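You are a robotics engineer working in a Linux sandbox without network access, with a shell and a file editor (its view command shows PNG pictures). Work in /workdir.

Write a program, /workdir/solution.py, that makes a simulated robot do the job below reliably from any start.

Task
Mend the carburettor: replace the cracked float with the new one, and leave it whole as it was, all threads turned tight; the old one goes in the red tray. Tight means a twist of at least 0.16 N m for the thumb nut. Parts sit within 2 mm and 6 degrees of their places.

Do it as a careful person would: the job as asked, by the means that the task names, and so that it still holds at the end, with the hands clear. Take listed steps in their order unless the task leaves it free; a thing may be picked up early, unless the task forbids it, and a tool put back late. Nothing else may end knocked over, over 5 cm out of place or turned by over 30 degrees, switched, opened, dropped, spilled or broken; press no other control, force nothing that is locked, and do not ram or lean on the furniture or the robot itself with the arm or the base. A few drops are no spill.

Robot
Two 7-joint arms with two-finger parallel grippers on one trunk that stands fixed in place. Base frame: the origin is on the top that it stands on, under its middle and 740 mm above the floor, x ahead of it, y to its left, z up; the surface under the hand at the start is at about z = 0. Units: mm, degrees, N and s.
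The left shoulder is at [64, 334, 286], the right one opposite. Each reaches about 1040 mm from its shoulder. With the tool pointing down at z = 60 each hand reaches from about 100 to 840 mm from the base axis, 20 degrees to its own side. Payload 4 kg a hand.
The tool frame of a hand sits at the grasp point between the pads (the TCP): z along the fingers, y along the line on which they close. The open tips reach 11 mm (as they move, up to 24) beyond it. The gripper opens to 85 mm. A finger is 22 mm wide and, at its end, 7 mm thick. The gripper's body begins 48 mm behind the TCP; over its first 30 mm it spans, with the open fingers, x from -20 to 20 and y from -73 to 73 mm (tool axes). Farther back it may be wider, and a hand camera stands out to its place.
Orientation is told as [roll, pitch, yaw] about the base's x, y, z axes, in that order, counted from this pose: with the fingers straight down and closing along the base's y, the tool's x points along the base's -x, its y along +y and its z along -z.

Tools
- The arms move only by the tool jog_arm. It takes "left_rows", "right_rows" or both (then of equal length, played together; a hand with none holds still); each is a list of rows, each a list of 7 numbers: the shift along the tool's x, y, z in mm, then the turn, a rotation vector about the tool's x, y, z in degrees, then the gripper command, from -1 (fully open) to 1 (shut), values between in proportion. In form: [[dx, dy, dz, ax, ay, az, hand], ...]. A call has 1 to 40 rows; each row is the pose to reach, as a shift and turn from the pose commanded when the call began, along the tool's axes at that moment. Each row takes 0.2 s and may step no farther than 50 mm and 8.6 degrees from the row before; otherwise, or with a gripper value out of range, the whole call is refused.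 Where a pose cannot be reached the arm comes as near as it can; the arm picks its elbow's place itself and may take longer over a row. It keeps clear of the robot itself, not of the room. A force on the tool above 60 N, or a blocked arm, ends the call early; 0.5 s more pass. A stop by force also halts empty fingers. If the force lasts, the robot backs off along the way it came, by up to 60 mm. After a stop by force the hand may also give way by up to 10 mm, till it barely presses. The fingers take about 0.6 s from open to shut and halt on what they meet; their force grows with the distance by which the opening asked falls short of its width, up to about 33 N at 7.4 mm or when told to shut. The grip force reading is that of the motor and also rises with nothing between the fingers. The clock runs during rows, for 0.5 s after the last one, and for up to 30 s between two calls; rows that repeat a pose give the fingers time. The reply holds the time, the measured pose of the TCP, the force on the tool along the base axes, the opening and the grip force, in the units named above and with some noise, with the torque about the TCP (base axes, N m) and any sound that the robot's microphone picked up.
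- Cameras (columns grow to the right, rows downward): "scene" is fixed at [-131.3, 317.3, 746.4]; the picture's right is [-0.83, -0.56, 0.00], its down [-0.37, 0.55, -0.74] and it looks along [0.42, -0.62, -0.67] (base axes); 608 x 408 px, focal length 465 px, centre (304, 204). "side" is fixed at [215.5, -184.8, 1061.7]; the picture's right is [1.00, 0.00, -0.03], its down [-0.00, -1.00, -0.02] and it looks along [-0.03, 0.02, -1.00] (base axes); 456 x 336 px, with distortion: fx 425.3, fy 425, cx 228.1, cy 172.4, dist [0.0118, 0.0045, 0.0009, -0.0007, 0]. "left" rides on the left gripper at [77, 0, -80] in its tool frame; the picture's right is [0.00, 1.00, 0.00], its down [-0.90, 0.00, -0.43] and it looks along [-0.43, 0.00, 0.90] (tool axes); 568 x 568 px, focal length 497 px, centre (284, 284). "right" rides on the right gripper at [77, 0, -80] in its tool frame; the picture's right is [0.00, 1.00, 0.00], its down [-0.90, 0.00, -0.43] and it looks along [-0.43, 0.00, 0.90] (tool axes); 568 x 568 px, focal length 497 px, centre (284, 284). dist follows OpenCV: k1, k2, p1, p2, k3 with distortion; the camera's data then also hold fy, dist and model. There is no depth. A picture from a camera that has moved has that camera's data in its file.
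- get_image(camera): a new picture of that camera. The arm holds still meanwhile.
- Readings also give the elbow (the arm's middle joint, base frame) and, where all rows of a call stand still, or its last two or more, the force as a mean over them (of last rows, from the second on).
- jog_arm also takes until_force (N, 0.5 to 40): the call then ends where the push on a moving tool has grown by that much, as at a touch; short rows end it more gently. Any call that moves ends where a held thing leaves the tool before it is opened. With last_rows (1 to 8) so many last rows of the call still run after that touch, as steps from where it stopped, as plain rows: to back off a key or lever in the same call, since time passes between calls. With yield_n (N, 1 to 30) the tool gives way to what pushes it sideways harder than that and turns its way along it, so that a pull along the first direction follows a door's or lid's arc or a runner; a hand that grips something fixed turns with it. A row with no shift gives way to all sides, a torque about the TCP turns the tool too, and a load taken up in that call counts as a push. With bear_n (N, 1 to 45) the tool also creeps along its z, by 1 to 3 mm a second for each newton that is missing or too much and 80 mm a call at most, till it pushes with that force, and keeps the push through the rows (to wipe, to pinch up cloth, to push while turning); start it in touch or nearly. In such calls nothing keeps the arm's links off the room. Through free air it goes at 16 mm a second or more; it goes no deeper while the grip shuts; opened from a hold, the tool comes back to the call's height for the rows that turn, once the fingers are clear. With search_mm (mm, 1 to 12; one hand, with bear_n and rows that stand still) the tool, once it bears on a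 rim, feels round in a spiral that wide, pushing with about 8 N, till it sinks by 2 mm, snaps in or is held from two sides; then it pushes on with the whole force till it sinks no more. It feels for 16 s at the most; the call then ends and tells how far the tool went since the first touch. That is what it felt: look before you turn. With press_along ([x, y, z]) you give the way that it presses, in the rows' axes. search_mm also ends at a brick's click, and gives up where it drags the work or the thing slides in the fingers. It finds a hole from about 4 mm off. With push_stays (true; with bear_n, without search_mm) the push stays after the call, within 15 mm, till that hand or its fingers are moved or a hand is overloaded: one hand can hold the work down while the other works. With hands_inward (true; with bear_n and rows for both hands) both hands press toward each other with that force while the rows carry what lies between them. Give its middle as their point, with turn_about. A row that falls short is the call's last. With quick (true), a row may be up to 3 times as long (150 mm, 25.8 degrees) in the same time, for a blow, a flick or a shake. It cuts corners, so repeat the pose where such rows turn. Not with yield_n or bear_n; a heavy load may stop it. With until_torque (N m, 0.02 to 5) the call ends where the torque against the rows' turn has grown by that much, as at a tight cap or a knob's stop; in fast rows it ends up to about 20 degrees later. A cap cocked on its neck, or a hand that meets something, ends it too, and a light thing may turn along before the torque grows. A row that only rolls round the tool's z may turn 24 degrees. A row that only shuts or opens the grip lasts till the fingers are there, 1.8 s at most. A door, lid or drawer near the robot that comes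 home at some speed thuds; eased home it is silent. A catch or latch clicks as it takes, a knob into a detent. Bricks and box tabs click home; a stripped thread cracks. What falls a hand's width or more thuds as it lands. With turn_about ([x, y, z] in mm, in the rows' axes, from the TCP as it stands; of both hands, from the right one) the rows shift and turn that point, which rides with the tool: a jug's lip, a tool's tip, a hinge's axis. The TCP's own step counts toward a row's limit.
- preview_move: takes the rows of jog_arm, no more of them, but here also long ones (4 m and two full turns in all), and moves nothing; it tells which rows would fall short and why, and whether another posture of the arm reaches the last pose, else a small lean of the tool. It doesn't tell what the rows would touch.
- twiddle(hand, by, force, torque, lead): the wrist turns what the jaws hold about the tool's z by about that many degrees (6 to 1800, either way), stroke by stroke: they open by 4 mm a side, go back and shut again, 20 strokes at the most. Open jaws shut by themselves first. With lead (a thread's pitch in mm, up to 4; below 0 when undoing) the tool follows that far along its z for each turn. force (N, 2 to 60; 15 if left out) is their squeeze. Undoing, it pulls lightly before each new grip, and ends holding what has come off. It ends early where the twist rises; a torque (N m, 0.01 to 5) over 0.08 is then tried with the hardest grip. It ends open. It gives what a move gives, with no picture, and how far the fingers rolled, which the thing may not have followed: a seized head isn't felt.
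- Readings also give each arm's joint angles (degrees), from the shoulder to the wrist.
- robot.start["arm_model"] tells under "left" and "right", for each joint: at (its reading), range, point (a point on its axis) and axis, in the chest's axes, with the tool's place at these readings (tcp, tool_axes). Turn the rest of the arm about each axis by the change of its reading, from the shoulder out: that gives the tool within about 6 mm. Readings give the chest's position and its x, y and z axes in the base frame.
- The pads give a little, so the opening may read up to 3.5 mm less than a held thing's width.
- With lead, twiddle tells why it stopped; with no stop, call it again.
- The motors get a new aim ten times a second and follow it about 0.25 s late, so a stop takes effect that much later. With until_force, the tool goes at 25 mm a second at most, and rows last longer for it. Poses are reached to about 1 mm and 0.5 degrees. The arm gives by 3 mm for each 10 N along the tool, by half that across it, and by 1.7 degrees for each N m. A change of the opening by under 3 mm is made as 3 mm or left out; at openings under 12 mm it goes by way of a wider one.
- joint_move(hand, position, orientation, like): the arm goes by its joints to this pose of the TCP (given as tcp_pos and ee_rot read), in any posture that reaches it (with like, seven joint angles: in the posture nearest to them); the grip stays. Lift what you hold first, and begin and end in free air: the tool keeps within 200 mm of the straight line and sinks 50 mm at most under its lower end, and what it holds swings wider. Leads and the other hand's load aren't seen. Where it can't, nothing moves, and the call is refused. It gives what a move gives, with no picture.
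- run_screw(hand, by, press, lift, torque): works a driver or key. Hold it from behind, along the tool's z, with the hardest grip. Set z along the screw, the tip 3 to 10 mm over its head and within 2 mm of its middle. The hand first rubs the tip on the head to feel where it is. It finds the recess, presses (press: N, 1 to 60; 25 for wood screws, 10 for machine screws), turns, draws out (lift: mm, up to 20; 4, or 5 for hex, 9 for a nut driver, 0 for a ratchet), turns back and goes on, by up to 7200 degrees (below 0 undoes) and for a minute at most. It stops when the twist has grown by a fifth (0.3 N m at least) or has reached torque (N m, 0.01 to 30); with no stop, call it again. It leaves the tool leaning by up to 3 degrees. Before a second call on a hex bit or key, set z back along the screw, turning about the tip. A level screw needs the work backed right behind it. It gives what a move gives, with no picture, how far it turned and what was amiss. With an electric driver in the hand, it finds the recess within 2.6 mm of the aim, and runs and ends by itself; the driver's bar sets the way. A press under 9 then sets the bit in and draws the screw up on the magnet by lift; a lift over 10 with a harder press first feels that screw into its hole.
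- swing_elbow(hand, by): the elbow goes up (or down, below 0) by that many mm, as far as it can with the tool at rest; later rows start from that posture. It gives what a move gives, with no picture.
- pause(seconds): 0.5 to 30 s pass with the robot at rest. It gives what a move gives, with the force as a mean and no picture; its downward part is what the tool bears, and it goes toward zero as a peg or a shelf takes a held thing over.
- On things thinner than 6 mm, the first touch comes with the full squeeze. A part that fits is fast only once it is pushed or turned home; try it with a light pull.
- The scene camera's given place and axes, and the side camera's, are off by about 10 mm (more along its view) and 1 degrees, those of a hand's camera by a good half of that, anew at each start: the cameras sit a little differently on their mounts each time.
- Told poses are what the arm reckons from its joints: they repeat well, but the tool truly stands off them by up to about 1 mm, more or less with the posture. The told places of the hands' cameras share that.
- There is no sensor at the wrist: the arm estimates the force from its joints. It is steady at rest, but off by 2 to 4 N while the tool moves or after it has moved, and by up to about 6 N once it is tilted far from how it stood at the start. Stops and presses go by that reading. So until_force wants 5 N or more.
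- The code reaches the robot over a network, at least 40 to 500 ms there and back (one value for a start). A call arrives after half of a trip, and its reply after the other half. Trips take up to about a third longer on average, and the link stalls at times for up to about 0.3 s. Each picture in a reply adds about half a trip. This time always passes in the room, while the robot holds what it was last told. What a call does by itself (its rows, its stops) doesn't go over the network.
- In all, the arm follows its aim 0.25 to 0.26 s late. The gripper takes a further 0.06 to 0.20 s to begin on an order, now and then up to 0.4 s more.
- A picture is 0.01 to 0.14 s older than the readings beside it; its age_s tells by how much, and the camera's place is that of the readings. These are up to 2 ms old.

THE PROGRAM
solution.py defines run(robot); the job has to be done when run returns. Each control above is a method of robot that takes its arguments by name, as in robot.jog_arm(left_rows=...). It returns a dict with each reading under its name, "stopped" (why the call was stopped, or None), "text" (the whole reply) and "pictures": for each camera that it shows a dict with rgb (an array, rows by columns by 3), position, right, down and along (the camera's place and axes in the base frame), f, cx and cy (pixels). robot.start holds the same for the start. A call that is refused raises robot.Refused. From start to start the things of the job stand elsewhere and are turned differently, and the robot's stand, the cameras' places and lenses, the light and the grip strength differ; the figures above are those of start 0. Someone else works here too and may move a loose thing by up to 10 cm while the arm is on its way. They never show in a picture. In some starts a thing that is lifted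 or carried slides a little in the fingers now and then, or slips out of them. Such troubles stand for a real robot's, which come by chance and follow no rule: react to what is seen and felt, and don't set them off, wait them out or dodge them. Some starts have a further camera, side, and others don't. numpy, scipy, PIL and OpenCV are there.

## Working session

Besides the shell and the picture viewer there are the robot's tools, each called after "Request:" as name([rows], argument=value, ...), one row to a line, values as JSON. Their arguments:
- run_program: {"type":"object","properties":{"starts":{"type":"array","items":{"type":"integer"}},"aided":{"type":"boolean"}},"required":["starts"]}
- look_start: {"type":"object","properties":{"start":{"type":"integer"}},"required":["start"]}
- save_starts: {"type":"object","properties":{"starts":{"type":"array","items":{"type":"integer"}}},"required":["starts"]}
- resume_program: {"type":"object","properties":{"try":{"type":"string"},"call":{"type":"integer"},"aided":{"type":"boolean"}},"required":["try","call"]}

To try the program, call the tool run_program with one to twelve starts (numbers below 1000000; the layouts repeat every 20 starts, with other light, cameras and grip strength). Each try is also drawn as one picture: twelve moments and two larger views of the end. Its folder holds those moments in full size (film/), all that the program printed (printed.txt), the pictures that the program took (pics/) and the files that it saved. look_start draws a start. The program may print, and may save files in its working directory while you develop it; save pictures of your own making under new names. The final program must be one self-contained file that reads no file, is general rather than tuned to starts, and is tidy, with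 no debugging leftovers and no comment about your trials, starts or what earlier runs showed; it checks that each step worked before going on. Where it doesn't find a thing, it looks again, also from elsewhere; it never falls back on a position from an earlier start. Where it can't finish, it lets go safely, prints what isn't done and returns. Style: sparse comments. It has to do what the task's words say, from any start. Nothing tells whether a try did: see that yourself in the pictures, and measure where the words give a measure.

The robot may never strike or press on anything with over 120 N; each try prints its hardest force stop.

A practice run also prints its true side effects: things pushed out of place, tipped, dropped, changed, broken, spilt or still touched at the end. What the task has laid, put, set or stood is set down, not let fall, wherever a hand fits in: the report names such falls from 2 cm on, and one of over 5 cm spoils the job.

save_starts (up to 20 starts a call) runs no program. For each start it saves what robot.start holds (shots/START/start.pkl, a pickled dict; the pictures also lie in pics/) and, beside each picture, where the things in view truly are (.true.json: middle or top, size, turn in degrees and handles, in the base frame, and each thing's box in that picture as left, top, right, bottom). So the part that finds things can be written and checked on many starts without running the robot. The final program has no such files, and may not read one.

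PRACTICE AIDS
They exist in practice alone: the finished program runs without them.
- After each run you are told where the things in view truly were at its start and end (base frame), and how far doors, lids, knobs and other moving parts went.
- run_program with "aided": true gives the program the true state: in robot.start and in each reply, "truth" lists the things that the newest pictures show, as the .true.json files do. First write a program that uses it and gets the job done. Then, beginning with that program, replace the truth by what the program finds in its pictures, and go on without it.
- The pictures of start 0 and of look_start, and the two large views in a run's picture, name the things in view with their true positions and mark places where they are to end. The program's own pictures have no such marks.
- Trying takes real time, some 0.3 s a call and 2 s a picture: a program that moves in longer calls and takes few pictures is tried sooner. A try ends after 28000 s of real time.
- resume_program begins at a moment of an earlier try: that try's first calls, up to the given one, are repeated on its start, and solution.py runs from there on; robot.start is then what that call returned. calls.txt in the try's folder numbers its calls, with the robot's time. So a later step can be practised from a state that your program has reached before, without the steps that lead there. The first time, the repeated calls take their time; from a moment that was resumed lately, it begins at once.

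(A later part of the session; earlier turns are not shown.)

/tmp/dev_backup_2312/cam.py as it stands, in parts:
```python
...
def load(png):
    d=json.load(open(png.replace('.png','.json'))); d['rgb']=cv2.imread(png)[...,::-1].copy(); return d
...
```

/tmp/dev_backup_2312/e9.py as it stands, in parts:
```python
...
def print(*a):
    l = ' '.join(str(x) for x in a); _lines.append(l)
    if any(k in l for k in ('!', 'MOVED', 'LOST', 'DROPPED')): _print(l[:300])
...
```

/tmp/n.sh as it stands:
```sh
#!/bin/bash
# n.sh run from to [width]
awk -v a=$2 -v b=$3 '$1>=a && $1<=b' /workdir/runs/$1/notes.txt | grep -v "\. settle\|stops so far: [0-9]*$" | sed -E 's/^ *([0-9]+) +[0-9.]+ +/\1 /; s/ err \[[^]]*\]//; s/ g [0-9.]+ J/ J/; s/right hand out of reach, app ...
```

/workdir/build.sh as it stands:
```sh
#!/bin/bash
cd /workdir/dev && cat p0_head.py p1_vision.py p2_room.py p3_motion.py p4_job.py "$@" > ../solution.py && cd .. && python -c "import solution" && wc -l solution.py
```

Request:
run_program(starts=[100,101,102,103,104,105,106,107,108,109], aided=true)

```text
start 100: the program ran to its end; ended at 1026 s after 578 calls; force stops 0; side effects: none; picture: runs/030_start100/film.png
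truly, at the start (base frame, mm): new float middle [249.0, 70.0, 9.0], turned 170.0 degrees; float chamber cover middle [320.0, -150.0, 104.0], turned -90.0 degrees; thumb nut middle [320.0, -112.0, 127.0], turned -90.0 degrees; thumb nut middle [320.0, -188.0, 127.0], turned -90.0 degrees; red tray top [216.0, -403.0, 4.0], turned -123.0 degrees; leaflet middle [526.0, -123.0, 133.0], turned -92.0 degrees; red tray middle [216.0, -403.0, 14.0], turned -123.0 degrees
truly, at the end (base frame, mm): new float middle [320.0, -149.0, 93.0], turned -164.0 degrees; float chamber cover middle [321.0, -150.0, 104.0], turned -90.0 degrees; thumb nut middle [320.0, -112.0, 127.0], turned 58.0 degrees; thumb nut middle [320.0, -188.0, 127.0], turned 11.0 degrees; cracked float middle [218.0, -401.0, 13.0], turned 156.0 degrees; red tray top [216.0, -403.0, 4.0], turned -123.0 degrees; leaflet middle [526.0, -123.0, 133.0], turned -92.0 degrees; red tray middle [216.0, -403.0, 14.0], turned -123.0 degrees
The float is replaced and both nuts are tight.
calls 578 t 1025.9 cpu 11

start 101: the program ran to its end; ended at 1054 s after 580 calls; force stops 0; side effects: none; picture: runs/030_start101/film.png
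truly, at the start (base frame, mm): new float middle [221.0, 7.0, 9.0], turned -51.0 degrees; float chamber cover middle [320.0, -150.0, 104.0], turned -90.0 degrees; thumb nut middle [320.0, -112.0, 127.0], turned -90.0 degrees; thumb nut middle [320.0, -188.0, 127.0], turned -90.0 degrees; red tray top [402.0, -443.0, 4.0], turned -82.0 degrees; red tray middle [402.0, -443.0, 14.0], turned -82.0 degrees; leaflet middle [650.0, -196.0, 133.0], turned -74.0 degrees
truly, at the end (base frame, mm): new float middle [320.0, -149.0, 93.0], turned -24.0 degrees; float chamber cover middle [320.0, -150.0, 104.0], turned -90.0 degrees; thumb nut middle [320.0, -112.0, 127.0], turned 45.0 degrees; thumb nut middle [320.0, -188.0, 127.0], turned 40.0 degrees; cracked float middle [403.0, -440.0, 13.0], turned 162.0 degrees; red tray top [402.0, -443.0, 4.0], turned -82.0 degrees; leaflet middle [650.0, -196.0, 133.0], turned -74.0 degrees; red tray middle [402.0, -443.0, 14.0], turned -82.0 degrees
The float is replaced and both nuts are tight.
calls 580 t 1053.6 cpu 11

start 102: the program ran to its end; ended at 483 s after 235 calls; force stops 0; side effects: ca nut0 on the floor; picture: runs/030_start102/film.png
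truly, at the start (base frame, mm): new float middle [321.0, 87.0, 9.0], turned -22.0 degrees; float chamber cover middle [320.0, -100.0, 104.0], turned -90.0 degrees; thumb nut middle [320.0, -62.0, 127.0], turned -90.0 degrees; thumb nut middle [320.0, -138.0, 127.0], turned -90.0 degrees; red tray top [298.0, -289.0, 4.0], turned -124.0 degrees; red tray middle [298.0, -289.0, 14.0], turned -124.0 degrees; leaflet middle [590.0, -203.0, 133.0], turned -84.0 degrees
truly, at the end (base frame, mm): new float middle [321.0, 87.0, 9.0], turned -22.0 degrees; float chamber cover middle [320.0, -100.0, 104.0], turned -90.0 degrees; thumb nut middle [-1745.0, 354.0, -728.0], turned -174.0 degrees; thumb nut middle [320.0, -138.0, 127.0], turned -90.0 degrees; red tray top [298.0, -289.0, 4.0], turned -124.0 degrees; leaflet middle [590.0, -203.0, 133.0], turned -84.0 degrees; red tray middle [298.0, -289.0, 14.0], turned -124.0 degrees
110 227.1 ! jog_arm heard: thud | stopped in row 12 (right hand): the held thing left the tool; the commanded pose is now the measured one
111 228.3 ! jog_arm heard: thud
112 232.8 ! jog_arm heard: thud
Stopped: the first nut is not to be found. Not done: take off the first nut; take off the second nut; take off the cover; take off the baffle ring; put the cracked float in the tray; fit the new float; fit the baffle ring; fit the cover; fit the first nut; fit the second nut; tighten the first nut; tighten the second nut
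calls 235 t 483.2 cpu 28

start 103: the program ran to its end; ended at 1196 s after 612 calls; force stops 0; side effects: none; picture: runs/030_start103/film.png
truly, at the start (base frame, mm): new float middle [126.0, 51.0, 9.0], turned 130.0 degrees; float chamber cover middle [270.0, -100.0, 104.0], turned -90.0 degrees; thumb nut middle [270.0, -62.0, 127.0], turned -90.0 degrees; thumb nut middle [270.0, -138.0, 127.0], turned -90.0 degrees; red tray top [214.0, -349.0, 4.0], turned -113.0 degrees; leaflet middle [511.0, -204.0, 133.0], turned -90.0 degrees; red tray middle [214.0, -349.0, 14.0], turned -113.0 degrees
truly, at the end (base frame, mm): new float middle [269.0, -100.0, 93.0], turned 140.0 degrees; float chamber cover middle [270.0, -100.0, 104.0], turned -91.0 degrees; thumb nut middle [270.0, -62.0, 127.0], turned 38.0 degrees; thumb nut middle [270.0, -138.0, 127.0], turned 29.0 degrees; cracked float middle [215.0, -345.0, 13.0], turned -37.0 degrees; red tray top [214.0, -349.0, 4.0], turned -113.0 degrees; leaflet middle [511.0, -204.0, 133.0], turned -90.0 degrees; red tray middle [214.0, -349.0, 14.0], turned -113.0 degrees
308 612.5 < find baffle ring -> None top [ 264.4 -216.1 9. ] tilt 0 line None true [265.0, -216.0, 5.0] yaw -160.0 tilt 0
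The float is replaced and both nuts are tight.
calls 612 t 1195.6 cpu 12

start 104: the program ran to its end; ended at 1576 s after 748 calls; force stops 0; side effects: none; picture: runs/030_start104/film.png
truly, at the start (base frame, mm): new float middle [469.0, -89.0, 9.0], turned 24.0 degrees; float chamber cover middle [550.0, 20.0, 104.0], turned 0.0 degrees; thumb nut middle [512.0, 20.0, 127.0], turned 0.0 degrees; thumb nut middle [588.0, 20.0, 127.0], turned 0.0 degrees; red tray top [725.0, -98.0, 4.0], turned 6.0 degrees; leaflet middle [494.0, 300.0, 133.0], turned -9.0 degrees; red tray middle [725.0, -98.0, 14.0], turned 6.0 degrees
truly, at the end (base frame, mm): new float middle [550.0, 21.0, 93.0], turned -33.0 degrees; float chamber cover middle [551.0, 20.0, 104.0], turned -1.0 degrees; thumb nut middle [512.0, 20.0, 127.0], turned 112.0 degrees; thumb nut middle [588.0, 20.0, 127.0], turned 60.0 degrees; cracked float middle [721.0, -92.0, 13.0], turned 86.0 degrees; red tray top [725.0, -98.0, 4.0], turned 6.0 degrees; leaflet middle [494.0, 300.0, 133.0], turned -9.0 degrees; red tray middle [725.0, -98.0, 14.0], turned 6.0 degrees
207 457.4 ! jog_arm stopped in row 5 (right hand): the held thing left the tool; the commanded pose is now the measured one
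218 483.1 < find second nut -> None top [511.8 20.4 139.6] tilt 2 line None true [512.0, 20.0, 133.0] yaw 149.0 tilt 0
243 537.7 ! jog_arm stopped in row 25 (right hand): the held thing left the tool; the commanded pose is now the measured one
250 555.6 < find second nut -> None top [474.9 155.5 0. ] tilt 180 line None true [475.0, 155.0, 7.0] yaw 38.0 tilt 180
253 559.3 < find second nut -> None top [474.8 155.8 0. ] tilt 180 line None true [475.0, 155.0, 7.0] yaw 38.0 tilt 180
277 614.3 ! jog_arm stopped in row 13 (right hand): the held thing left the tool; the commanded pose is now the measured one
298 678.1 < find cover -> None top [549. 20.2 120. ] tilt 0 line 0.4844818155176628 true [549.0, 20.0, 104.0] yaw 1.0 tilt 0
374 815.1 ! jog_arm heard: thud | stopped in row 12 (right hand): the held thing left the tool; the commanded pose is now the measured one
381 828.1 < find new float -> None top [547.2 -58.5 18. ] tilt 0 line None true [547.0, -59.0, 9.0] yaw 72.0 tilt 180
The float is replaced and both nuts are tight.
calls 748 t 1575.6 cpu 31

start 105: the program ran to its end; ended at 1055 s after 569 calls; force stops 0; side effects: none; picture: runs/030_start105/film.png
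truly, at the start (base frame, mm): new float middle [406.0, -89.0, 9.0], turned 109.0 degrees; float chamber cover middle [320.0, -200.0, 104.0], turned -90.0 degrees; thumb nut middle [320.0, -162.0, 127.0], turned -90.0 degrees; thumb nut middle [320.0, -238.0, 127.0], turned -90.0 degrees; red tray top [230.0, -383.0, 4.0], turned -107.0 degrees; leaflet middle [584.0, -317.0, 133.0], turned -96.0 degrees; red tray middle [230.0, -383.0, 14.0], turned -107.0 degrees
truly, at the end (base frame, mm): new float middle [320.0, -200.0, 93.0], turned -166.0 degrees; float chamber cover middle [320.0, -200.0, 104.0], turned -90.0 degrees; thumb nut middle [320.0, -162.0, 127.0], turned 71.0 degrees; thumb nut middle [320.0, -238.0, 127.0], turned 44.0 degrees; cracked float middle [230.0, -383.0, 13.0], turned 163.0 degrees; red tray top [230.0, -383.0, 4.0], turned -107.0 degrees; red tray middle [230.0, -383.0, 14.0], turned -107.0 degrees; leaflet middle [584.0, -317.0, 133.0], turned -96.0 degrees
The float is replaced and both nuts are tight.
calls 569 t 1055.2 cpu 11

start 106: the program ran to its end; ended at 1017 s after 564 calls; force stops 0; side effects: none; picture: runs/030_start106/film.png
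truly, at the start (base frame, mm): new float middle [172.0, 201.0, 9.0], turned 154.0 degrees; float chamber cover middle [262.0, -21.0, 104.0], turned -45.0 degrees; thumb nut middle [235.0, 6.0, 127.0], turned -45.0 degrees; thumb nut middle [288.0, -48.0, 127.0], turned -45.0 degrees; red tray top [311.0, -193.0, 4.0], turned -72.0 degrees; leaflet middle [505.0, 194.0, 133.0], turned -26.0 degrees; red tray middle [311.0, -193.0, 14.0], turned -72.0 degrees
truly, at the end (base frame, mm): new float middle [262.0, -21.0, 93.0], turned -150.0 degrees; float chamber cover middle [262.0, -21.0, 104.0], turned -45.0 degrees; thumb nut middle [235.0, 6.0, 127.0], turned 103.0 degrees; thumb nut middle [288.0, -48.0, 127.0], turned 12.0 degrees; cracked float middle [306.0, -190.0, 13.0], turned -135.0 degrees; red tray top [311.0, -193.0, 4.0], turned -72.0 degrees; red tray middle [311.0, -193.0, 14.0], turned -72.0 degrees; leaflet middle [505.0, 194.0, 133.0], turned -26.0 degrees
The float is replaced and both nuts are tight.
calls 564 t 1017.1 cpu 11

start 107: the program ran to its end; ended at 1046 s after 593 calls; force stops 0; side effects: none; picture: runs/030_start107/film.png
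truly, at the start (base frame, mm): new float middle [138.0, 60.0, 9.0], turned 72.0 degrees; float chamber cover middle [270.0, -50.0, 104.0], turned -90.0 degrees; thumb nut middle [270.0, -12.0, 127.0], turned -90.0 degrees; thumb nut middle [270.0, -88.0, 127.0], turned -90.0 degrees; red tray top [211.0, -281.0, 4.0], turned -112.0 degrees; leaflet middle [530.0, -60.0, 133.0], turned -84.0 degrees; red tray middle [211.0, -281.0, 14.0], turned -112.0 degrees
truly, at the end (base frame, mm): new float middle [269.0, -50.0, 93.0], turned 84.0 degrees; float chamber cover middle [271.0, -50.0, 104.0], turned -90.0 degrees; thumb nut middle [270.0, -12.0, 127.0], turned 33.0 degrees; thumb nut middle [270.0, -88.0, 127.0], turned 32.0 degrees; cracked float middle [209.0, -277.0, 13.0], turned -11.0 degrees; red tray top [211.0, -281.0, 4.0], turned -112.0 degrees; leaflet middle [530.0, -60.0, 133.0], turned -84.0 degrees; red tray middle [211.0, -281.0, 14.0], turned -112.0 degrees
The float is replaced and both nuts are tight.
calls 593 t 1045.7 cpu 11

start 108: the program ran to its end; ended at 1022 s after 585 calls; force stops 0; side effects: none; picture: runs/030_start108/film.png
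truly, at the start (base frame, mm): new float middle [236.0, 63.0, 9.0], turned 14.0 degrees; float chamber cover middle [320.0, -150.0, 104.0], turned -90.0 degrees; thumb nut middle [320.0, -112.0, 127.0], turned -90.0 degrees; thumb nut middle [320.0, -188.0, 127.0], turned -90.0 degrees; red tray top [294.0, -399.0, 4.0], turned -115.0 degrees; leaflet middle [623.0, -108.0, 133.0], turned -110.0 degrees; red tray middle [294.0, -399.0, 14.0], turned -115.0 degrees
truly, at the end (base frame, mm): new float middle [320.0, -149.0, 93.0], turned 38.0 degrees; float chamber cover middle [320.0, -150.0, 104.0], turned -89.0 degrees; thumb nut middle [320.0, -112.0, 127.0], turned 50.0 degrees; thumb nut middle [320.0, -188.0, 127.0], turned 125.0 degrees; cracked float middle [290.0, -396.0, 13.0], turned 142.0 degrees; red tray top [294.0, -399.0, 4.0], turned -115.0 degrees; red tray middle [294.0, -399.0, 14.0], turned -115.0 degrees; leaflet middle [623.0, -108.0, 133.0], turned -110.0 degrees
450 779.8 < find second nut -> None top [ 411.7 -228.6 14. ] tilt 0 line None true [412.0, -229.0, 7.0] yaw -56.0 tilt 0
The float is replaced and both nuts are tight.
calls 585 t 1022.3 cpu 13

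start 109: the program ran to its end; ended at 1093 s after 578 calls; force stops 0; side effects: none; picture: runs/030_start109/film.png
truly, at the start (base frame, mm): new float middle [466.0, -89.0, 9.0], turned 101.0 degrees; float chamber cover middle [450.0, 20.0, 104.0], turned 0.0 degrees; thumb nut middle [412.0, 20.0, 127.0], turned 0.0 degrees; thumb nut middle [488.0, 20.0, 127.0], turned 0.0 degrees; red tray top [753.0, 56.0, 4.0], turned -37.0 degrees; leaflet middle [386.0, 252.0, 133.0], turned 15.0 degrees
truly, at the end (base frame, mm): new float middle [450.0, 21.0, 93.0], turned 160.0 degrees; float chamber cover middle [450.0, 21.0, 104.0], turned 0.0 degrees; thumb nut middle [412.0, 20.0, 127.0], turned 133.0 degrees; thumb nut middle [488.0, 20.0, 127.0], turned 145.0 degrees; cracked float middle [748.0, 53.0, 13.0], turned 36.0 degrees; red tray top [753.0, 56.0, 4.0], turned -37.0 degrees; leaflet middle [386.0, 252.0, 133.0], turned 15.0 degrees
The float is replaced and both nuts are tight.
calls 578 t 1093.3 cpu 11
```

```bash
cd /workdir && /tmp/n.sh 030_start102 95 135 220; python - <<'E'
import pickle, numpy as np
d=pickle.load(open('/workdir/runs/030_start102/log.pkl','rb'))
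for e in d['log'][106:114]:
    o=e['out']; print(e['n'],e['call'],e['tag'],o.get('right_tcp_pos'),o.get('right_width'),o.get('t'))
    if e['call']=='jog_arm':
        r=np.array(e['kw']['right_rows']); print(np.round(r,1)[:24])
    print([ (t['name'],t.get('centre'),t.get('tilt')) for t in o.get('truth') or [] if 'nut' in t['name']])
E
```

```text
97 . gauge first nut -> True top [320.6 -61.7 139.5] yaw 0.0 s0.82 true [320.0, -62.0, 132.0] yaw 0.0 tilt 0
99 . shut kind -> True at [319.8 -61.8 152.2] tw -105 w 22.9 F [0.7 0. -1.4] J [64 21 25 114 -12 47 -92]
101 . feel 159.5 7 -> False at [320.3 -62. 152.7] tw 105 w 22.9 F [1.1 -0.9 0.2] J [26 23 -27 112 14 48 90]
104 . gauge first nut -> True top [320.6 -61.7 140.1] yaw 0.0 s0.94 true [320.0, -62.0, 133.0] yaw -150.0 tilt 0
106 . shut kind -> True at [320.1 -62. 152.9] tw -105 w 22.9 F [-0.1 -2. -1.3] J [64 21 24 114 -12 47 -93]
108 . feel 160.2 7 -> True at [319.7 -61.6 160.5] tw 105 w 22.9 F [0.5 -1. -2.2] J [25 22 -28 112 14 49 91]
109 . feel 162.0 18 -> True at [319.6 -61.9 162.3] tw 105 w 22.9 F [1.3 -1.9 -2.2] J [25 22 -28 112 14 49 91]
109 < take first nut -> True 
109 > lay_aside first nut
110 ! jog_arm heard: thud | stopped in row 12 (right hand): the held thing left the tool; the commanded pose is now the measured one
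110 x travel P[410. -15. 71.5] h42 l0 p0 Slipped()
110 x lay_aside first nut Slipped()
111 ! jog_arm heard: thud
111 > find first nut
112 ! jog_arm heard: thud
112 . travel P[436.9 33.4 309.2] h44 l0 p0 -> True at [436.8 33.6 308.7] tw -0 w 32.0 F [0. -1. -0.9] J [41 30 -6 65 3 84 -2]
115 . travel P[281.3 -69.6 126.6] h152 l0 p0 -> True at [281.5 -69.4 125.9] tw 102 w 32.0 F [-0.4 -2.1 -0.1] J [31 22 -23 120 14 40 88]
117 . recognise [297.4 -77.8 0. ] F[294.2 -81.5 11.2] t90 s-0.22
119 . travel P[368.7 10.5 309.2] h48 l0 p0 -> True at [368.9 10.5 308.8] tw -0 w 32.0 F [-0.6 -1.6 0.5] J [40 22 -11 80 4 79 -4]
122 . travel P[290.5 -0.9 111.3] h-74 l45 p45 -> True at [290.8 -1. 110.7] tw -129 w 32.0 F [1. -1.9 -0.6] J [78 53 10 80 17 86 -150]
124 . recognise [310. -70. 0.] F[300.7 -80.4 11.2] t90 s-0.30
125 . travel P[355.1 -38.4 210.6] h45 l0 p0 -> True at [355.4 -38.6 210.7] tw -0 w 32.0 F [-0.3 -1.3 -0.5] J [32 21 -18 100 8 60 -7]
127 . recognise [342.5 -51.4 84. ] F[353.9 -49.8 106.4] t49 s-0.19
129 . travel P[446.5 -47.9 309.2] h36 l0 p0 -> True at [446.5 -48.5 309.3] tw -0 w 32.0 F [0.2 -1. -0.9] J [27 24 -14 76 6 81 -5]
132 . travel P[279.7 -58.7 126.6] h153 l0 p0 -> True at [279.5 -58.9 126.3] tw 102 w 32.0 F [0.1 -0.5 -1. ] J [25 25 -34 119 21 42 81]
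134 . recognise [296. -66.5 0. ] F[309.8 -77.7 14.5] t47 s-0.41
135 . travel P[357.2 -40.5 210.6] h44 l0 p0 -> True at [357.4 -40.7 210.4] tw -0 w 32.0 F [-1.2 0.1 -0.9] J [34 21 -14 100 6 60 -5]
107 jog_arm /bring/take [319.5, -61.8, 153.3] 22.9 222.4
[[ 0.000e+00  0.000e+00 -0.000e+00  0.000e+00  0.000e+00 -1.050e+01
   1.000e+00]
 [ 0.000e+00  0.000e+00 -1.000e-01  0.000e+00  0.000e+00 -2.100e+01
   1.000e+00]
 [ 0.000e+00  0.000e+00 -1.000e-01  0.000e+00  0.000e+00 -3.150e+01
   1.000e+00]
 [ 0.000e+00  0.000e+00 -1.000e-01  0.000e+00  0.000e+00 -4.200e+01
   1.000e+00]
 [ 0.000e+00  0.000e+00 -1.000e-01  0.000e+00  0.000e+00 -5.250e+01
   1.000e+00]
 [ 0.000e+00  0.000e+00 -2.000e-01  0.000e+00  0.000e+00 -6.300e+01
   1.000e+00]
 [ 0.000e+00  0.000e+00 -2.000e-01  0.000e+00  0.000e+00 -7.350e+01
   1.000e+00]
 [ 0.000e+00  0.000e+00 -2.000e-01  0.000e+00  0.000e+00 -8.400e+01
   1.000e+00]
 [ 0.000e+00  0.000e+00 -3.000e-01  0.000e+00  0.000e+00 -9.450e+01
   1.000e+00]
 [ 0.000e+00  0.000e+00 -3.000e-01  0.000e+00  0.000e+00 -1.050e+02
   1.000e+00]
 [ 0.000e+00  0.000e+00 -3.000e-01  0.000e+00  0.000e+00 -1.155e+02
   1.000e+00]
 [ 0.000e+00  0.000e+00 -4.000e-01  0.000e+00  0.000e+00 -1.260e+02
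   1.000e+00]
 [ 0.000e+00  0.000e+00 -4.000e-01  0.000e+00  0.000e+00 -1.365e+02
   1.000e+00]
 [ 0.000e+00  0.000e+00 -4.000e-01  0.000e+00  0.000e+00 -1.470e+02
   1.000e+00]
 [ 0.000e+00  0.000e+00 -4.000e-01  0.000e+00  0.000e+00 -1.575e+02
   1.000e+00]
 [ 0.000e+00  0.000e+00 -5.000e-01  0.000e+00  0.000e+00 -1.680e+02
   1.000e+00]
 [ 0.000e+00  0.000e+00 -5.000e-01  0.000e+00  0.000e+00 -1.785e+02
   1.000e+00]
 [ 0.000e+00  0.000e+00 -5.000e-01  0.000e+00  0.000e+00 -1.890e+02
   1.000e+00]
 [ 0.000e+00  0.000e+00 -6.000e-01  0.000e+00  0.000e+00 -1.995e+02
   1.000e+00]
 [ 0.000e+00  0.000e+00 -6.000e-01  0.000e+00  0.000e+00 -2.100e+02
   1.000e+00]]
[('thumb nut', [320.0, -62.0, 133.0], 0), ('thumb nut', [320.0, -138.0, 127.0], 0)]
108 jog_arm /bring/take [319.7, -61.6, 160.5] 22.9 223.4
[[-0.  -0.  -3.5  0.  -0.  -0.   1. ]
 [-0.  -0.  -7.   0.  -0.  -0.   1. ]]
[('thumb nut', [320.0, -62.0, 141.0], 0), ('thumb nut', [320.0, -138.0, 127.0], 0)]
109 jog_arm /bring/take [319.6, -61.9, 162.3] 22.9 224.3
[[-0.  -0.  -1.8 -0.  -0.  -0.   1. ]]
[('thumb nut', [320.0, -62.0, 142.0], 1), ('thumb nut', [320.0, -138.0, 127.0], 0)]
110 jog_arm /bring/lay_aside/travel [360.7, -39.3, 182.5] 0.0 227.1
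[[ -0.   -0.  -20.    0.   -0.   -0.    1. ]
 [ -0.   -0.  -20.    0.   -0.   -0.    1. ]
 [  0.   -0.  -20.    0.   -0.   -0.    1. ]
 [ -2.8   4.8 -20.   -0.   -0.    6.1   1. ]
 [ -5.6   9.6 -20.   -0.   -0.   12.1   1. ]
 [ -8.4  14.4 -20.   -0.   -0.   18.2   1. ]
 [-11.3  19.2 -20.   -0.   -0.   24.2   1. ]
 [-14.2  24.  -20.   -0.   -0.   30.3   1. ]
 [-17.1  28.7 -20.   -0.   -0.   36.3   1. ]
 [-20.2  33.4 -20.   -0.   -0.   42.4   1. ]
 [-23.2  38.2 -20.   -0.   -0.   48.4   1. ]
 [-26.2  42.9 -20.   -0.   -0.   54.5   1. ]
 [-29.3  47.5 -20.   -0.   -0.   60.5   1. ]
 [-32.5  52.2 -20.   -0.   -0.   66.6   1. ]
 [-35.6  56.8 -20.   -0.   -0.   72.6   1. ]
 [-38.8  61.5 -20.   -0.   -0.   78.7   1. ]
 [-42.1  66.1 -20.   -0.   -0.   84.7   1. ]
 [-45.4  70.7 -20.    0.    0.   90.8   1. ]
 [-48.7  75.2 -20.    0.    0.   96.8   1. ]
 [-52.   79.8 -20.    0.    0.  102.9   1. ]
 [-55.4  84.3 -20.    0.    0.  108.9   1. ]
 [-55.4  84.3 -20.    0.    0.  108.9   1. ]
 [-55.4  84.3 -20.    0.    0.  108.9   1. ]
 [-55.4  84.3   7.6   0.    0.  108.9   1. ]]
[('thumb nut', [187.0, 43.0, 12.0], 72), ('thumb nut', [320.0, -138.0, 127.0], 0)]
111 jog_arm /bring [360.4, -39.3, 182.4] 32.0 228.3
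[[0.  0.  0.  0.  0.  0.  0.2]]
[('thumb nut', [-299.0, 351.0, -623.0], 89), ('thumb nut', [320.0, -138.0, 127.0], 0)]
112 jog_arm /bring/find/travel [436.8, 33.6, 308.7] 32.0 232.8
[[-1.000e-01 -1.000e-01 -3.170e+01  0.000e+00 -0.000e+00 -0.000e+00
   2.000e-01]
 [-1.000e-01 -1.000e-01 -6.330e+01  0.000e+00 -0.000e+00 -0.000e+00
   2.000e-01]
 [-2.000e-01 -2.000e-01 -9.500e+01  0.000e+00 -0.000e+00 -0.000e+00
   2.000e-01]
 [-2.000e-01 -2.000e-01 -1.267e+02  0.000e+00 -0.000e+00 -0.000e+00
   2.000e-01]
 [-2.000e-01 -2.000e-01 -1.267e+02  0.000e+00 -0.000e+00 -0.000e+00
   2.000e-01]
 [-2.000e-01 -2.000e-01 -1.267e+02 -1.000e-01  1.000e-01 -0.000e+00
   2.000e-01]
 [ 5.500e+00  8.600e+00 -1.267e+02 -1.000e-01  1.000e-01  5.700e+00
   2.000e-01]
 [ 1.120e+01  1.750e+01 -1.267e+02 -1.000e-01  1.000e-01  1.140e+01
   2.000e-01]
 [ 1.690e+01  2.640e+01 -1.267e+02 -1.000e-01  1.000e-01  1.710e+01
   2.000e-01]
 [ 2.250e+01  3.520e+01 -1.268e+02 -1.000e-01  1.000e-01  2.280e+01
   2.000e-01]
 [ 2.820e+01  4.410e+01 -1.268e+02 -1.000e-01  1.000e-01  2.850e+01
   2.000e-01]
 [ 3.390e+01  5.300e+01 -1.268e+02 -1.000e-01  1.000e-01  3.430e+01
   2.000e-01]
 [ 3.960e+01  6.180e+01 -1.268e+02 -1.000e-01  1.000e-01  4.000e+01
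   2.000e-01]
 [ 4.530e+01  7.070e+01 -1.269e+02 -1.000e-01  1.000e-01  4.570e+01
   2.000e-01]
 [ 5.090e+01  7.960e+01 -1.269e+02 -0.000e+00  1.000e-01  5.140e+01
   2.000e-01]
 [ 5.660e+01  8.850e+01 -1.269e+02 -0.000e+00  1.000e-01  5.710e+01
   2.000e-01]
 [ 5.660e+01  8.850e+01 -1.269e+02 -0.000e+00  1.000e-01  5.710e+01
   2.000e-01]
 [ 5.660e+01  8.850e+01 -1.269e+02 -0.000e+00  1.000e-01  5.710e+01
   2.000e-01]
 [ 5.660e+01  8.850e+01 -1.269e+02 -0.000e+00  1.000e-01  5.710e+01
   2.000e-01]]
[('thumb nut', [-1439.0, 386.0, -728.0], 90), ('thumb nut', [320.0, -138.0, 127.0], 0)]
113 jog_arm /bring/find [436.8, 33.5, 308.9] 32.0 233.7
[[0.  0.  0.  0.  0.  0.  0.2]]
[('thumb nut', [-1557.0, 373.0, -728.0], 90), ('thumb nut', [320.0, -138.0, 127.0], 0)]
114 get_image /bring/find None None None
[('thumb nut', [-1575.0, 372.0, -728.0], 90), ('thumb nut', [320.0, -138.0, 127.0], 0)]
```

View /workdir/runs/030_start102/film.png

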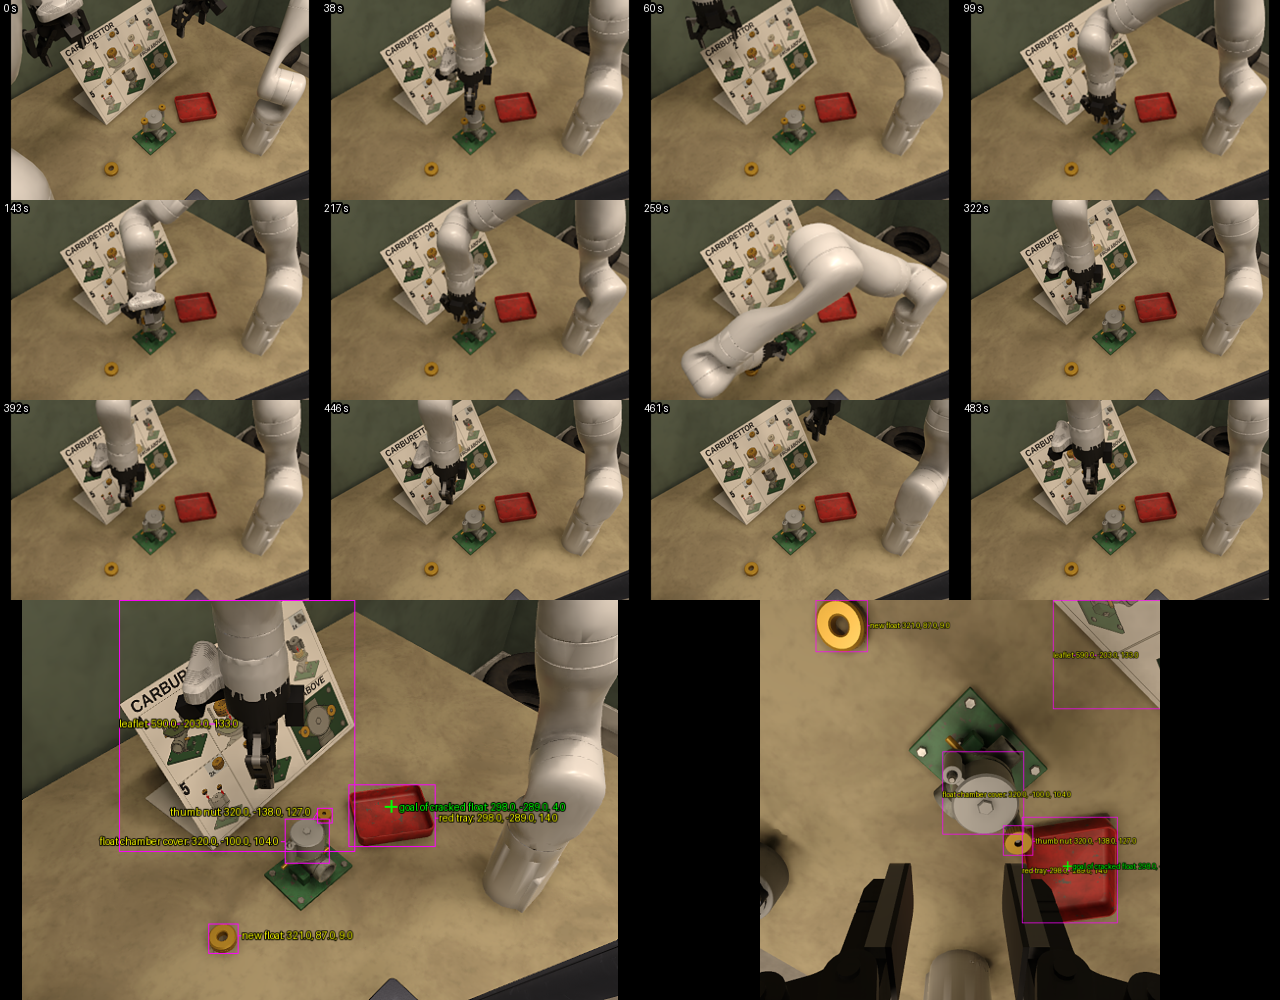

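```bash
cd /workdir && cat dev/prep.py dev/resume.py && python dev/prep.py 024_start82 566 "new float"
```

```text
# prep.py run call part-name : context for resume.py
exec(open('/workdir/dev/t_leaf2.py').read().split("if __name__")[0])
path,n,lost='runs/'+sys.argv[1],int(sys.argv[2]),sys.argv[3]; R=Run(path); L=R.D['log']; k=int(path.split('start')[-1])
while L[n-1]['call']!='jog_arm': n-=1
parts={}; tray=None
for T in [R.D['start']['truth']]+[e['out'].get('truth') or [] for e in L[:n+3]]:
    T=[t for t in T if 'centre' in t]; nuts=[t for t in T if t['name']=='thumb nut']
    if len(nuts)==2: parts['first nut'],parts['second nut']=nuts
    for t in T:
        if t['name']=='red tray': tray=(at(t['centre'],0),t['yaw'],1)
        if t['name'] in ('baffle ring','new float','cracked float'): parts[t['name']]=t
        if t['name']=='float chamber cover': parts['cover']=t
st=start(k%20); st={**st,'pictures':{a:{x:y for x,y in b.items() if x!='rgb'} for a,b in st['pictures'].items()}}
pickle.dump(dict(start=st,cal=R.cal,leaflet=tuple(true_leaf(path)),tray=tray,parts=parts,lost=lost,opening=1.0),open('/workdir/dev/ctx.pkl','wb'))
print('resume at',n,{a:(b['centre'],b['tilt']) for a,b in parts.items()}); print(open(path+'/calls.txt').read().split('\n')[n-1][:100])
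os.system('./build.sh spy.py resume.py')

_C = _pickle.load(open('/workdir/dev/ctx.pkl', 'rb'))
_init = Job.__init__
def _resume_init(job, robot):
    real = robot.start; robot.start = _C['start']; _init(job, robot); robot.start = real; c = _C['cal']; _S['job'] = job
    for a in job.arms: a.state = real; a.sync(); a.opening = 85.0 if a.side != c['side'] else _C['opening']
    job.arm = [a for a in job.arms if a.side == c['side']][0]; idle = [a for a in job.arms if a is not job.arm][0]; room = job.room
    job.mount, job.table, job.scene_shift = c['mount'], c['table'], c['shift']; _S['cal'] = c
    room.idle_arm = np.vstack([idle.links(), idle.body(idle.pose, hand_balls(85))])
    room.leaflet = Match(*_C['leaflet']); room.bare = c['bare']; room.edges = ConvexHull(np.vstack([room.bare, room.stand])[:, :2]).equations
    g = globals(); keep = g['match'], g['sharpen']; g['match'] = lambda *a, **k: [Match(np.zeros(3), 0, 0)]; g['sharpen'] = lambda *a, **k: Match(np.zeros(3), 0, 0)
    Job._chart(job, Match(*c['carb']), []); g['match'], g['sharpen'] = keep
    room.tray = Match(*_C['tray']); job.new.seat = job.old.seat
    for p in room.parts:
        p.seat_yaw = bearing(p.axes[:, 0])
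        if p.name in _C['parts']: t = _C['parts'][p.name]; p.stand(at(t['centre'], t['centre'][2] + p.kind.height / 2), t['yaw'])
        if p.name == _C['lost']: p.top = None
Job.__init__ = _resume_init
def _steps(job):
    part = [p for p in job.room.parts if p.name == _C['lost']][0]
    yield 'bring', partial(job.bring, part, job.lay_in_tray if part is job.old else job.lay_aside)
    while not part.upright: yield 'again', partial(job.bring, part, job.lay_aside)
Job.steps = lambda job: list(itertools.islice(_steps(job), 1))
1551 solution.py
resume at 566 {'first nut': ([259.0, 14.0, 7.0], 0), 'second nut': ([412.0, -16.0, 7.0], 0), 'new float': ([320.0, -100.0, 93.0], 0), 'cover': ([169.0, -61.0, 20.0], 0), 'baffle ring': ([320.0, 30.0, 5.0], 0), 'cracked float': ([297.0, -281.0, 13.0], 180)}
566 898.3 s jog_arm
```

```bash
cd /workdir && /tmp/n.sh 024_start82 540 640 200 | grep -v "\. travel" | head -40; echo; /tmp/n.sh 024_start72 225 275 200 | grep -v "\. travel" | head -30; echo; /tmp/n.sh 024_start78 530 600 200 | grep -v "\. travel" | head -30
```

```text
540 . shut kind -> True at [326.8 33.3 24.7] tw -15 w 26.8 F [0.6 0. -0.2] J [40 44 -21 105 26 35 -38]
540 < take baffle ring -> True 
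540 > lay_aside baffle ring
543 . feel 18.7 6 -> False at [320.3 30.7 24.7] tw 0 w 26.8 F [-1.8 1. 1.2] J [37 45 -25 106 31 36 -28]
545 . set_down baffle ring P[320. 30. 24.7] h54 l0 p0 0.0 -> True 
547 . measure baffle ring 14 -> True top [319.9 30.6 9. ] yaw 15.2 s0.97 true [320.0, 30.0, 5.0] yaw -86.0 tilt 0
547 < lay_aside baffle ring -> True 
547 < bring baffle ring f -> None 
547 > bring new float f
547 > take new float
551 . measure new float 5 -> True top [320.6 -99. 102. ] yaw 0.0 s0.80 
553 . feel 110.0 10 -> True at [320.1 -98.6 109.5] tw 48 w 57.6 F [0.7 2. -1.2] J [11 30 -42 120 30 41 17]
555 . measure new float 4 -> True top [320.6 -99. 102. ] yaw 0.0 s0.82 
561 . shut kind -> True at [321. -99.6 110.5] tw 48 w 43.9 F [0.2 0.2 -0.7] J [10 30 -42 120 30 41 17]
562 . feel 146.0 18 -> True at [320.7 -99. 146.5] tw 48 w 43.9 F [-1.2 1.3 -0.6] J [7 26 -46 117 25 47 22]
562 < take new float -> True 
562 > lay_aside new float
562 INJECT drop new float [384.7, -149.6, 176.0] /bring/lay_aside/travel
564 x travel P[425. -195. 70.6] h20 l0 p0 Slipped()
564 x lay_aside new float Slipped()
565 > find new float [384.6 -149.6 175.9]
571 . recognise [482.6 -128.6 0. ] F[474.3 -131.1 27. ] t47 s0.39
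574 . recognise [482.6 -128.6 0. ] F[475.2 -129.6 21.8] t90 s0.37
581 . recognise [481.5 -129.5 0. ] F[474.5 -131.2 26.8] t47 s0.36
584 . recognise [481.5 -129.5 0. ] F[473.8 -128.1 18.8] t92 s0.36

226 . measure second nut 14 -> True top [304.3 30.9 14. ] yaw -124.3 s0.97 true [305.0, 31.0, 7.0] yaw -27.0 tilt 0
226 < lay_aside second nut -> True 
226 < bring second nut f -> None 
226 > bring cover f
226 > take cover
230 . measure cover 5 -> True top [319.7 -99.4 120. ] yaw 90.5 s0.66 true [320.0, -100.0, 104.0] yaw -90.0 tilt 0
232 . feel 122.0 10 -> True at [319. -99.5 121.5] tw 49 w 85.2 F [1. -0.1 2.9] J [37 22 -6 120 3 39 46]
234 . measure cover 4 -> True top [319.2 -99.6 120. ] yaw 90.6 s0.60 true [320.0, -100.0, 104.0] yaw -90.0 tilt 0
236 . shut kind -> True at [318.8 -99.6 121.9] tw 49 w 55.6 F [0.3 0.6 2.2] J [37 22 -6 120 3 39 46]
237 . feel 173.5 18 -> True at [319.4 -98.9 173.8] tw 49 w 55.6 F [-0.4 -0.5 -0.6] J [38 16 -4 116 1 49 48]
237 < take cover -> True 
237 > lay_aside cover
237 INJECT drop cover [213.9, 74.7, 138.3] /bring/lay_aside/travel
239 x travel P[215. 75. 82.8] h69 l0 p0 Slipped()
239 x lay_aside cover Slipped()
240 > find cover [214. 74.8 138.4]
246 . recognise [455.5 41.5 0. ] F[473.3 37.5 36. ] t0 s0.68
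246 < find cover [214. 74.8 138.4] -> None top [473.3 37.5 36. ] tilt 0 line 33.51680639413696 true [476.0, 37.0, 20.0] yaw -147.0 tilt 180
246 > take cover
246 x take cover Trouble('there is no room to grip the cover')
246 x bring cover f Trouble('there is no room to grip the cover')
246 FAILED cover there is no room to grip the cover
246 > withdraw 
247 < withdraw -> None 
247 > bring baffle ring f
247 > take baffle ring
251 . measure baffle ring 5 -> True top [319.2 -99.3 114. ] yaw 90.3 s0.97 true [320.0, -100.0, 110.0] yaw -90.0 tilt 0
253 . feel 129.5 10 -> True at [319.1 -99.7 129.5] tw 49 w 39.6 F [1.5 0.5 3.6] J [39 20 -4 120 2 40 46]
255 . measure baffle ring 4 -> True top [319.2 -99.1 114. ] yaw 90.3 s0.88 true [320.0, -100.0, 110.0] yaw -90.0 tilt 0
257 . shut kind -> True at [319.2 -99.5 129.9] tw 49 w 26.8 F [1.4 0.5 3.7] J [39 20 -4 120 2 40 46]

531 . measure new float 5 -> True top [369.2 -149. 102. ] yaw 0.0 s0.78 true [369.0, -150.0, 93.0] yaw -92.0 tilt 0
533 . feel 110.0 10 -> True at [369. -148.6 109.7] tw 59 w 57.5 F [-1.5 -0.5 -2.5] J [-4 33 -49 118 36 45 23]
535 . measure new float 4 -> True top [369. -149.1 102. ] yaw 0.0 s0.85 true [369.0, -150.0, 93.0] yaw -92.0 tilt 0
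541 . shut kind -> True at [369.5 -149.1 111.2] tw 59 w 44.0 F [-1. 2.4 0.7] J [-5 33 -49 118 36 45 23]
542 . feel 146.0 18 -> True at [368.6 -149.7 146.3] tw 59 w 44.0 F [-0.8 -0.1 -3.4] J [-8 29 -53 116 31 50 27]
542 < take new float -> True 
542 > lay_aside new float
542 INJECT drop new float [333.6, -120.9, 176.2] /bring/lay_aside/travel
544 x travel P[245. -75. 71.8] h54 l0 p0 Slipped()
544 x lay_aside new float Slipped()
545 > find new float [333.7 -120.9 176.1]
567 . recognise [63.6 -97.3 0. ] F[60. -97.1 18. ] t0 s0.98
567 < find new float [333.7 -120.9 176.1] -> None top [60. -97.1 18. ] tilt 0 line None 
567 > take new float
567 x take new float Trouble('the fingers do not get round the new float')
567 x bring new float f Trouble('the fingers do not get round the new float')
567 FAILED new float the fingers do not get round the new float
567 > withdraw 
568 < withdraw -> None 
568 > bring baffle ring f
568 > take baffle ring
572 . measure baffle ring 14 -> True top [455.8 -58.1 9. ] yaw 61.8 s0.99 
574 . feel 24.5 10 -> True at [456.3 -57.4 25.5] tw -15 w 40.5 F [-0.6 -0.7 -0.9] J [18 48 -26 99 30 40 -40]
576 . measure baffle ring 4 -> True top [456. -58.4 9. ] yaw 61.8 s0.85 
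580 . shut kind -> True at [455.8 -58.4 25.2] tw -15 w 26.7 F [-1.7 0.8 -2.3] J [18 48 -26 99 30 40 -40]
580 < take baffle ring -> True 
580 > lay_aside baffle ring
580 INJECT drop baffle ring [454.6, -59.7, 70.1] /bring/lay_aside/travel
582 x travel P[455. -60. 70.2] h34 l0 p0 Slipped()
582 x lay_aside baffle ring Slipped()
```

Request:
resume_program(try="runs/024_start82", call=566, aided=true)

```text
start 82: the program ran to its end; ended at 1020 s after 61 calls; force stops 0; side effects: none; picture: runs/031_start82/film.png
truly, at the start (base frame, mm): new float middle [321.0, 87.0, 9.0], turned -22.0 degrees; float chamber cover middle [320.0, -100.0, 104.0], turned -90.0 degrees; thumb nut middle [320.0, -62.0, 127.0], turned -90.0 degrees; thumb nut middle [320.0, -138.0, 127.0], turned -90.0 degrees; red tray top [298.0, -289.0, 4.0], turned -124.0 degrees; red tray middle [298.0, -289.0, 14.0], turned -124.0 degrees; leaflet middle [590.0, -203.0, 133.0], turned -84.0 degrees
truly, at the end (base frame, mm): 
7 909.3 < find new float -> None top [ 475.2 -130.7 27.3] tilt 58 line -170.8809378950373 true [483.0, -130.0, 22.0] yaw 48.0 tilt 58
17 931.5 < find new float -> None top [ 475.2 -130.9 27.4] tilt 58 line -170.84823716776185 true [483.0, -130.0, 22.0] yaw 48.0 tilt 58
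28 950.8 < find new float -> None top [ 475.3 -131. 27.6] tilt 58 line -170.82314988906717 true [483.0, -130.0, 22.0] yaw 48.0 tilt 58
44 982.2 < find new float -> None top [ 485.6 -129.2 26.3] tilt 33 line -169.25647620899335 true [491.0, -129.0, 18.0] yaw 37.0 tilt 33
44 982.2 < dislodge new float True -> None
60 1017.7 < find new float -> None top [ 426.1 -182.4 18. ] tilt 0 line None
The float is replaced and both nuts are tight.
calls 61 t 1019.7 cpu 5
```

```bash
cd /workdir && python dev/prep.py 024_start72 241 "cover"
```

```text
1551 solution.py
resume at 241 {'first nut': ([364.0, 46.0, 7.0], 0), 'second nut': ([305.0, 31.0, 7.0], 0), 'new float': ([236.0, -34.0, 9.0], 0), 'cover': ([476.0, 37.0, 20.0], 180), 'cracked float': ([320.0, -100.0, 93.0], 0)}
241 480.4 s jog_arm
```

Request:
resume_program(try="runs/024_start72", call=241, aided=true)

```text
start 72: the program ran to its end; ended at 621 s after 49 calls; force stops 0; side effects: none; picture: runs/032_start72/film.png
truly, at the start (base frame, mm): new float middle [236.0, -34.0, 9.0], turned 54.0 degrees; float chamber cover middle [320.0, -100.0, 104.0], turned -90.0 degrees; thumb nut middle [320.0, -62.0, 127.0], turned -90.0 degrees; thumb nut middle [320.0, -138.0, 127.0], turned -90.0 degrees; red tray top [326.0, -327.0, 4.0], turned -97.0 degrees; leaflet middle [574.0, -198.0, 133.0], turned -74.0 degrees; red tray middle [326.0, -327.0, 14.0], turned -97.0 degrees
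truly, at the end (base frame, mm): new float middle [236.0, -34.0, 9.0], turned 54.0 degrees; baffle ring middle [320.0, -100.0, 110.0], turned -90.0 degrees; float chamber cover middle [452.0, 97.0, 28.0], turned 72.0 degrees; thumb nut middle [364.0, 46.0, 7.0], turned -91.0 degrees; thumb nut middle [305.0, 31.0, 7.0], turned -27.0 degrees; cracked float middle [320.0, -100.0, 93.0], turned -90.0 degrees; red tray top [326.0, -327.0, 4.0], turned -97.0 degrees; leaflet middle [574.0, -198.0, 133.0], turned -74.0 degrees
15 520.4 < find cover -> None top [475.2 37.5 4. ] tilt 180 line -146.3066307132092 true [476.0, 37.0, 20.0] yaw -147.0 tilt 180
35 580.1 < find cover -> None top [460.2 71. 4. ] tilt 180 line -148.85636446651262 true [461.0, 71.0, 20.0] yaw -149.0 tilt 180
35 580.1 < dislodge cover True -> None
The float is replaced and both nuts are tight.
calls 49 t 621.0 cpu 23
```

```bash
cd /workdir && python dev/prep.py 024_start78 546 "new float"
```

```text
1551 solution.py
resume at 546 {'first nut': ([486.0, -180.0, 7.0], 0), 'second nut': ([512.0, -247.0, 12.0], 90), 'new float': ([369.0, -150.0, 128.0], 0), 'cover': ([335.0, -1.0, 20.0], 0), 'baffle ring': ([456.0, -59.0, 5.0], 0), 'cracked float': ([344.0, -371.0, 13.0], 0)}
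546 1009.5 s jog_arm
```

Request:
resume_program(try="runs/024_start78", call=546, aided=true)

```text
start 78: the program ran to its end; ended at 1250 s after 104 calls; force stops 0; side effects: none; picture: runs/033_start78/film.png
truly, at the start (base frame, mm): new float middle [416.0, 7.0, 9.0], turned -109.0 degrees; float chamber cover middle [370.0, -150.0, 104.0], turned -90.0 degrees; thumb nut middle [370.0, -112.0, 127.0], turned -90.0 degrees; thumb nut middle [370.0, -188.0, 127.0], turned -90.0 degrees; red tray top [346.0, -368.0, 4.0], turned -101.0 degrees; leaflet middle [674.0, -108.0, 133.0], turned -71.0 degrees; red tray middle [346.0, -368.0, 14.0], turned -101.0 degrees
truly, at the end (base frame, mm): 
26 1064.6 < find new float -> None top [ 60. -97.2 18. ] tilt 0 line None
33 1078.7 < find new float -> None top [ 60. -97.1 18. ] tilt 0 line None
40 1092.7 < find new float -> None top [ 60.1 -97.3 18. ] tilt 0 line None
50 1117.8 < find new float -> None top [ 61.1 -98.2 18. ] tilt 0 line None
50 1117.8 < dislodge new float True -> None
57 1136.3 < find new float -> None top [ 60.9 -97.2 18. ] tilt 0 line None
64 1154.1 < find new float -> None top [ 60.9 -97.2 18. ] tilt 0 line None
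73 1175.2 < find new float -> None top [ 60.5 -97.2 18. ] tilt 0 line None
73 1175.2 < dislodge new float False -> None
Stopped: the fingers do not get round the new float. Not done: bring
calls 104 t 1249.8 cpu 15
```

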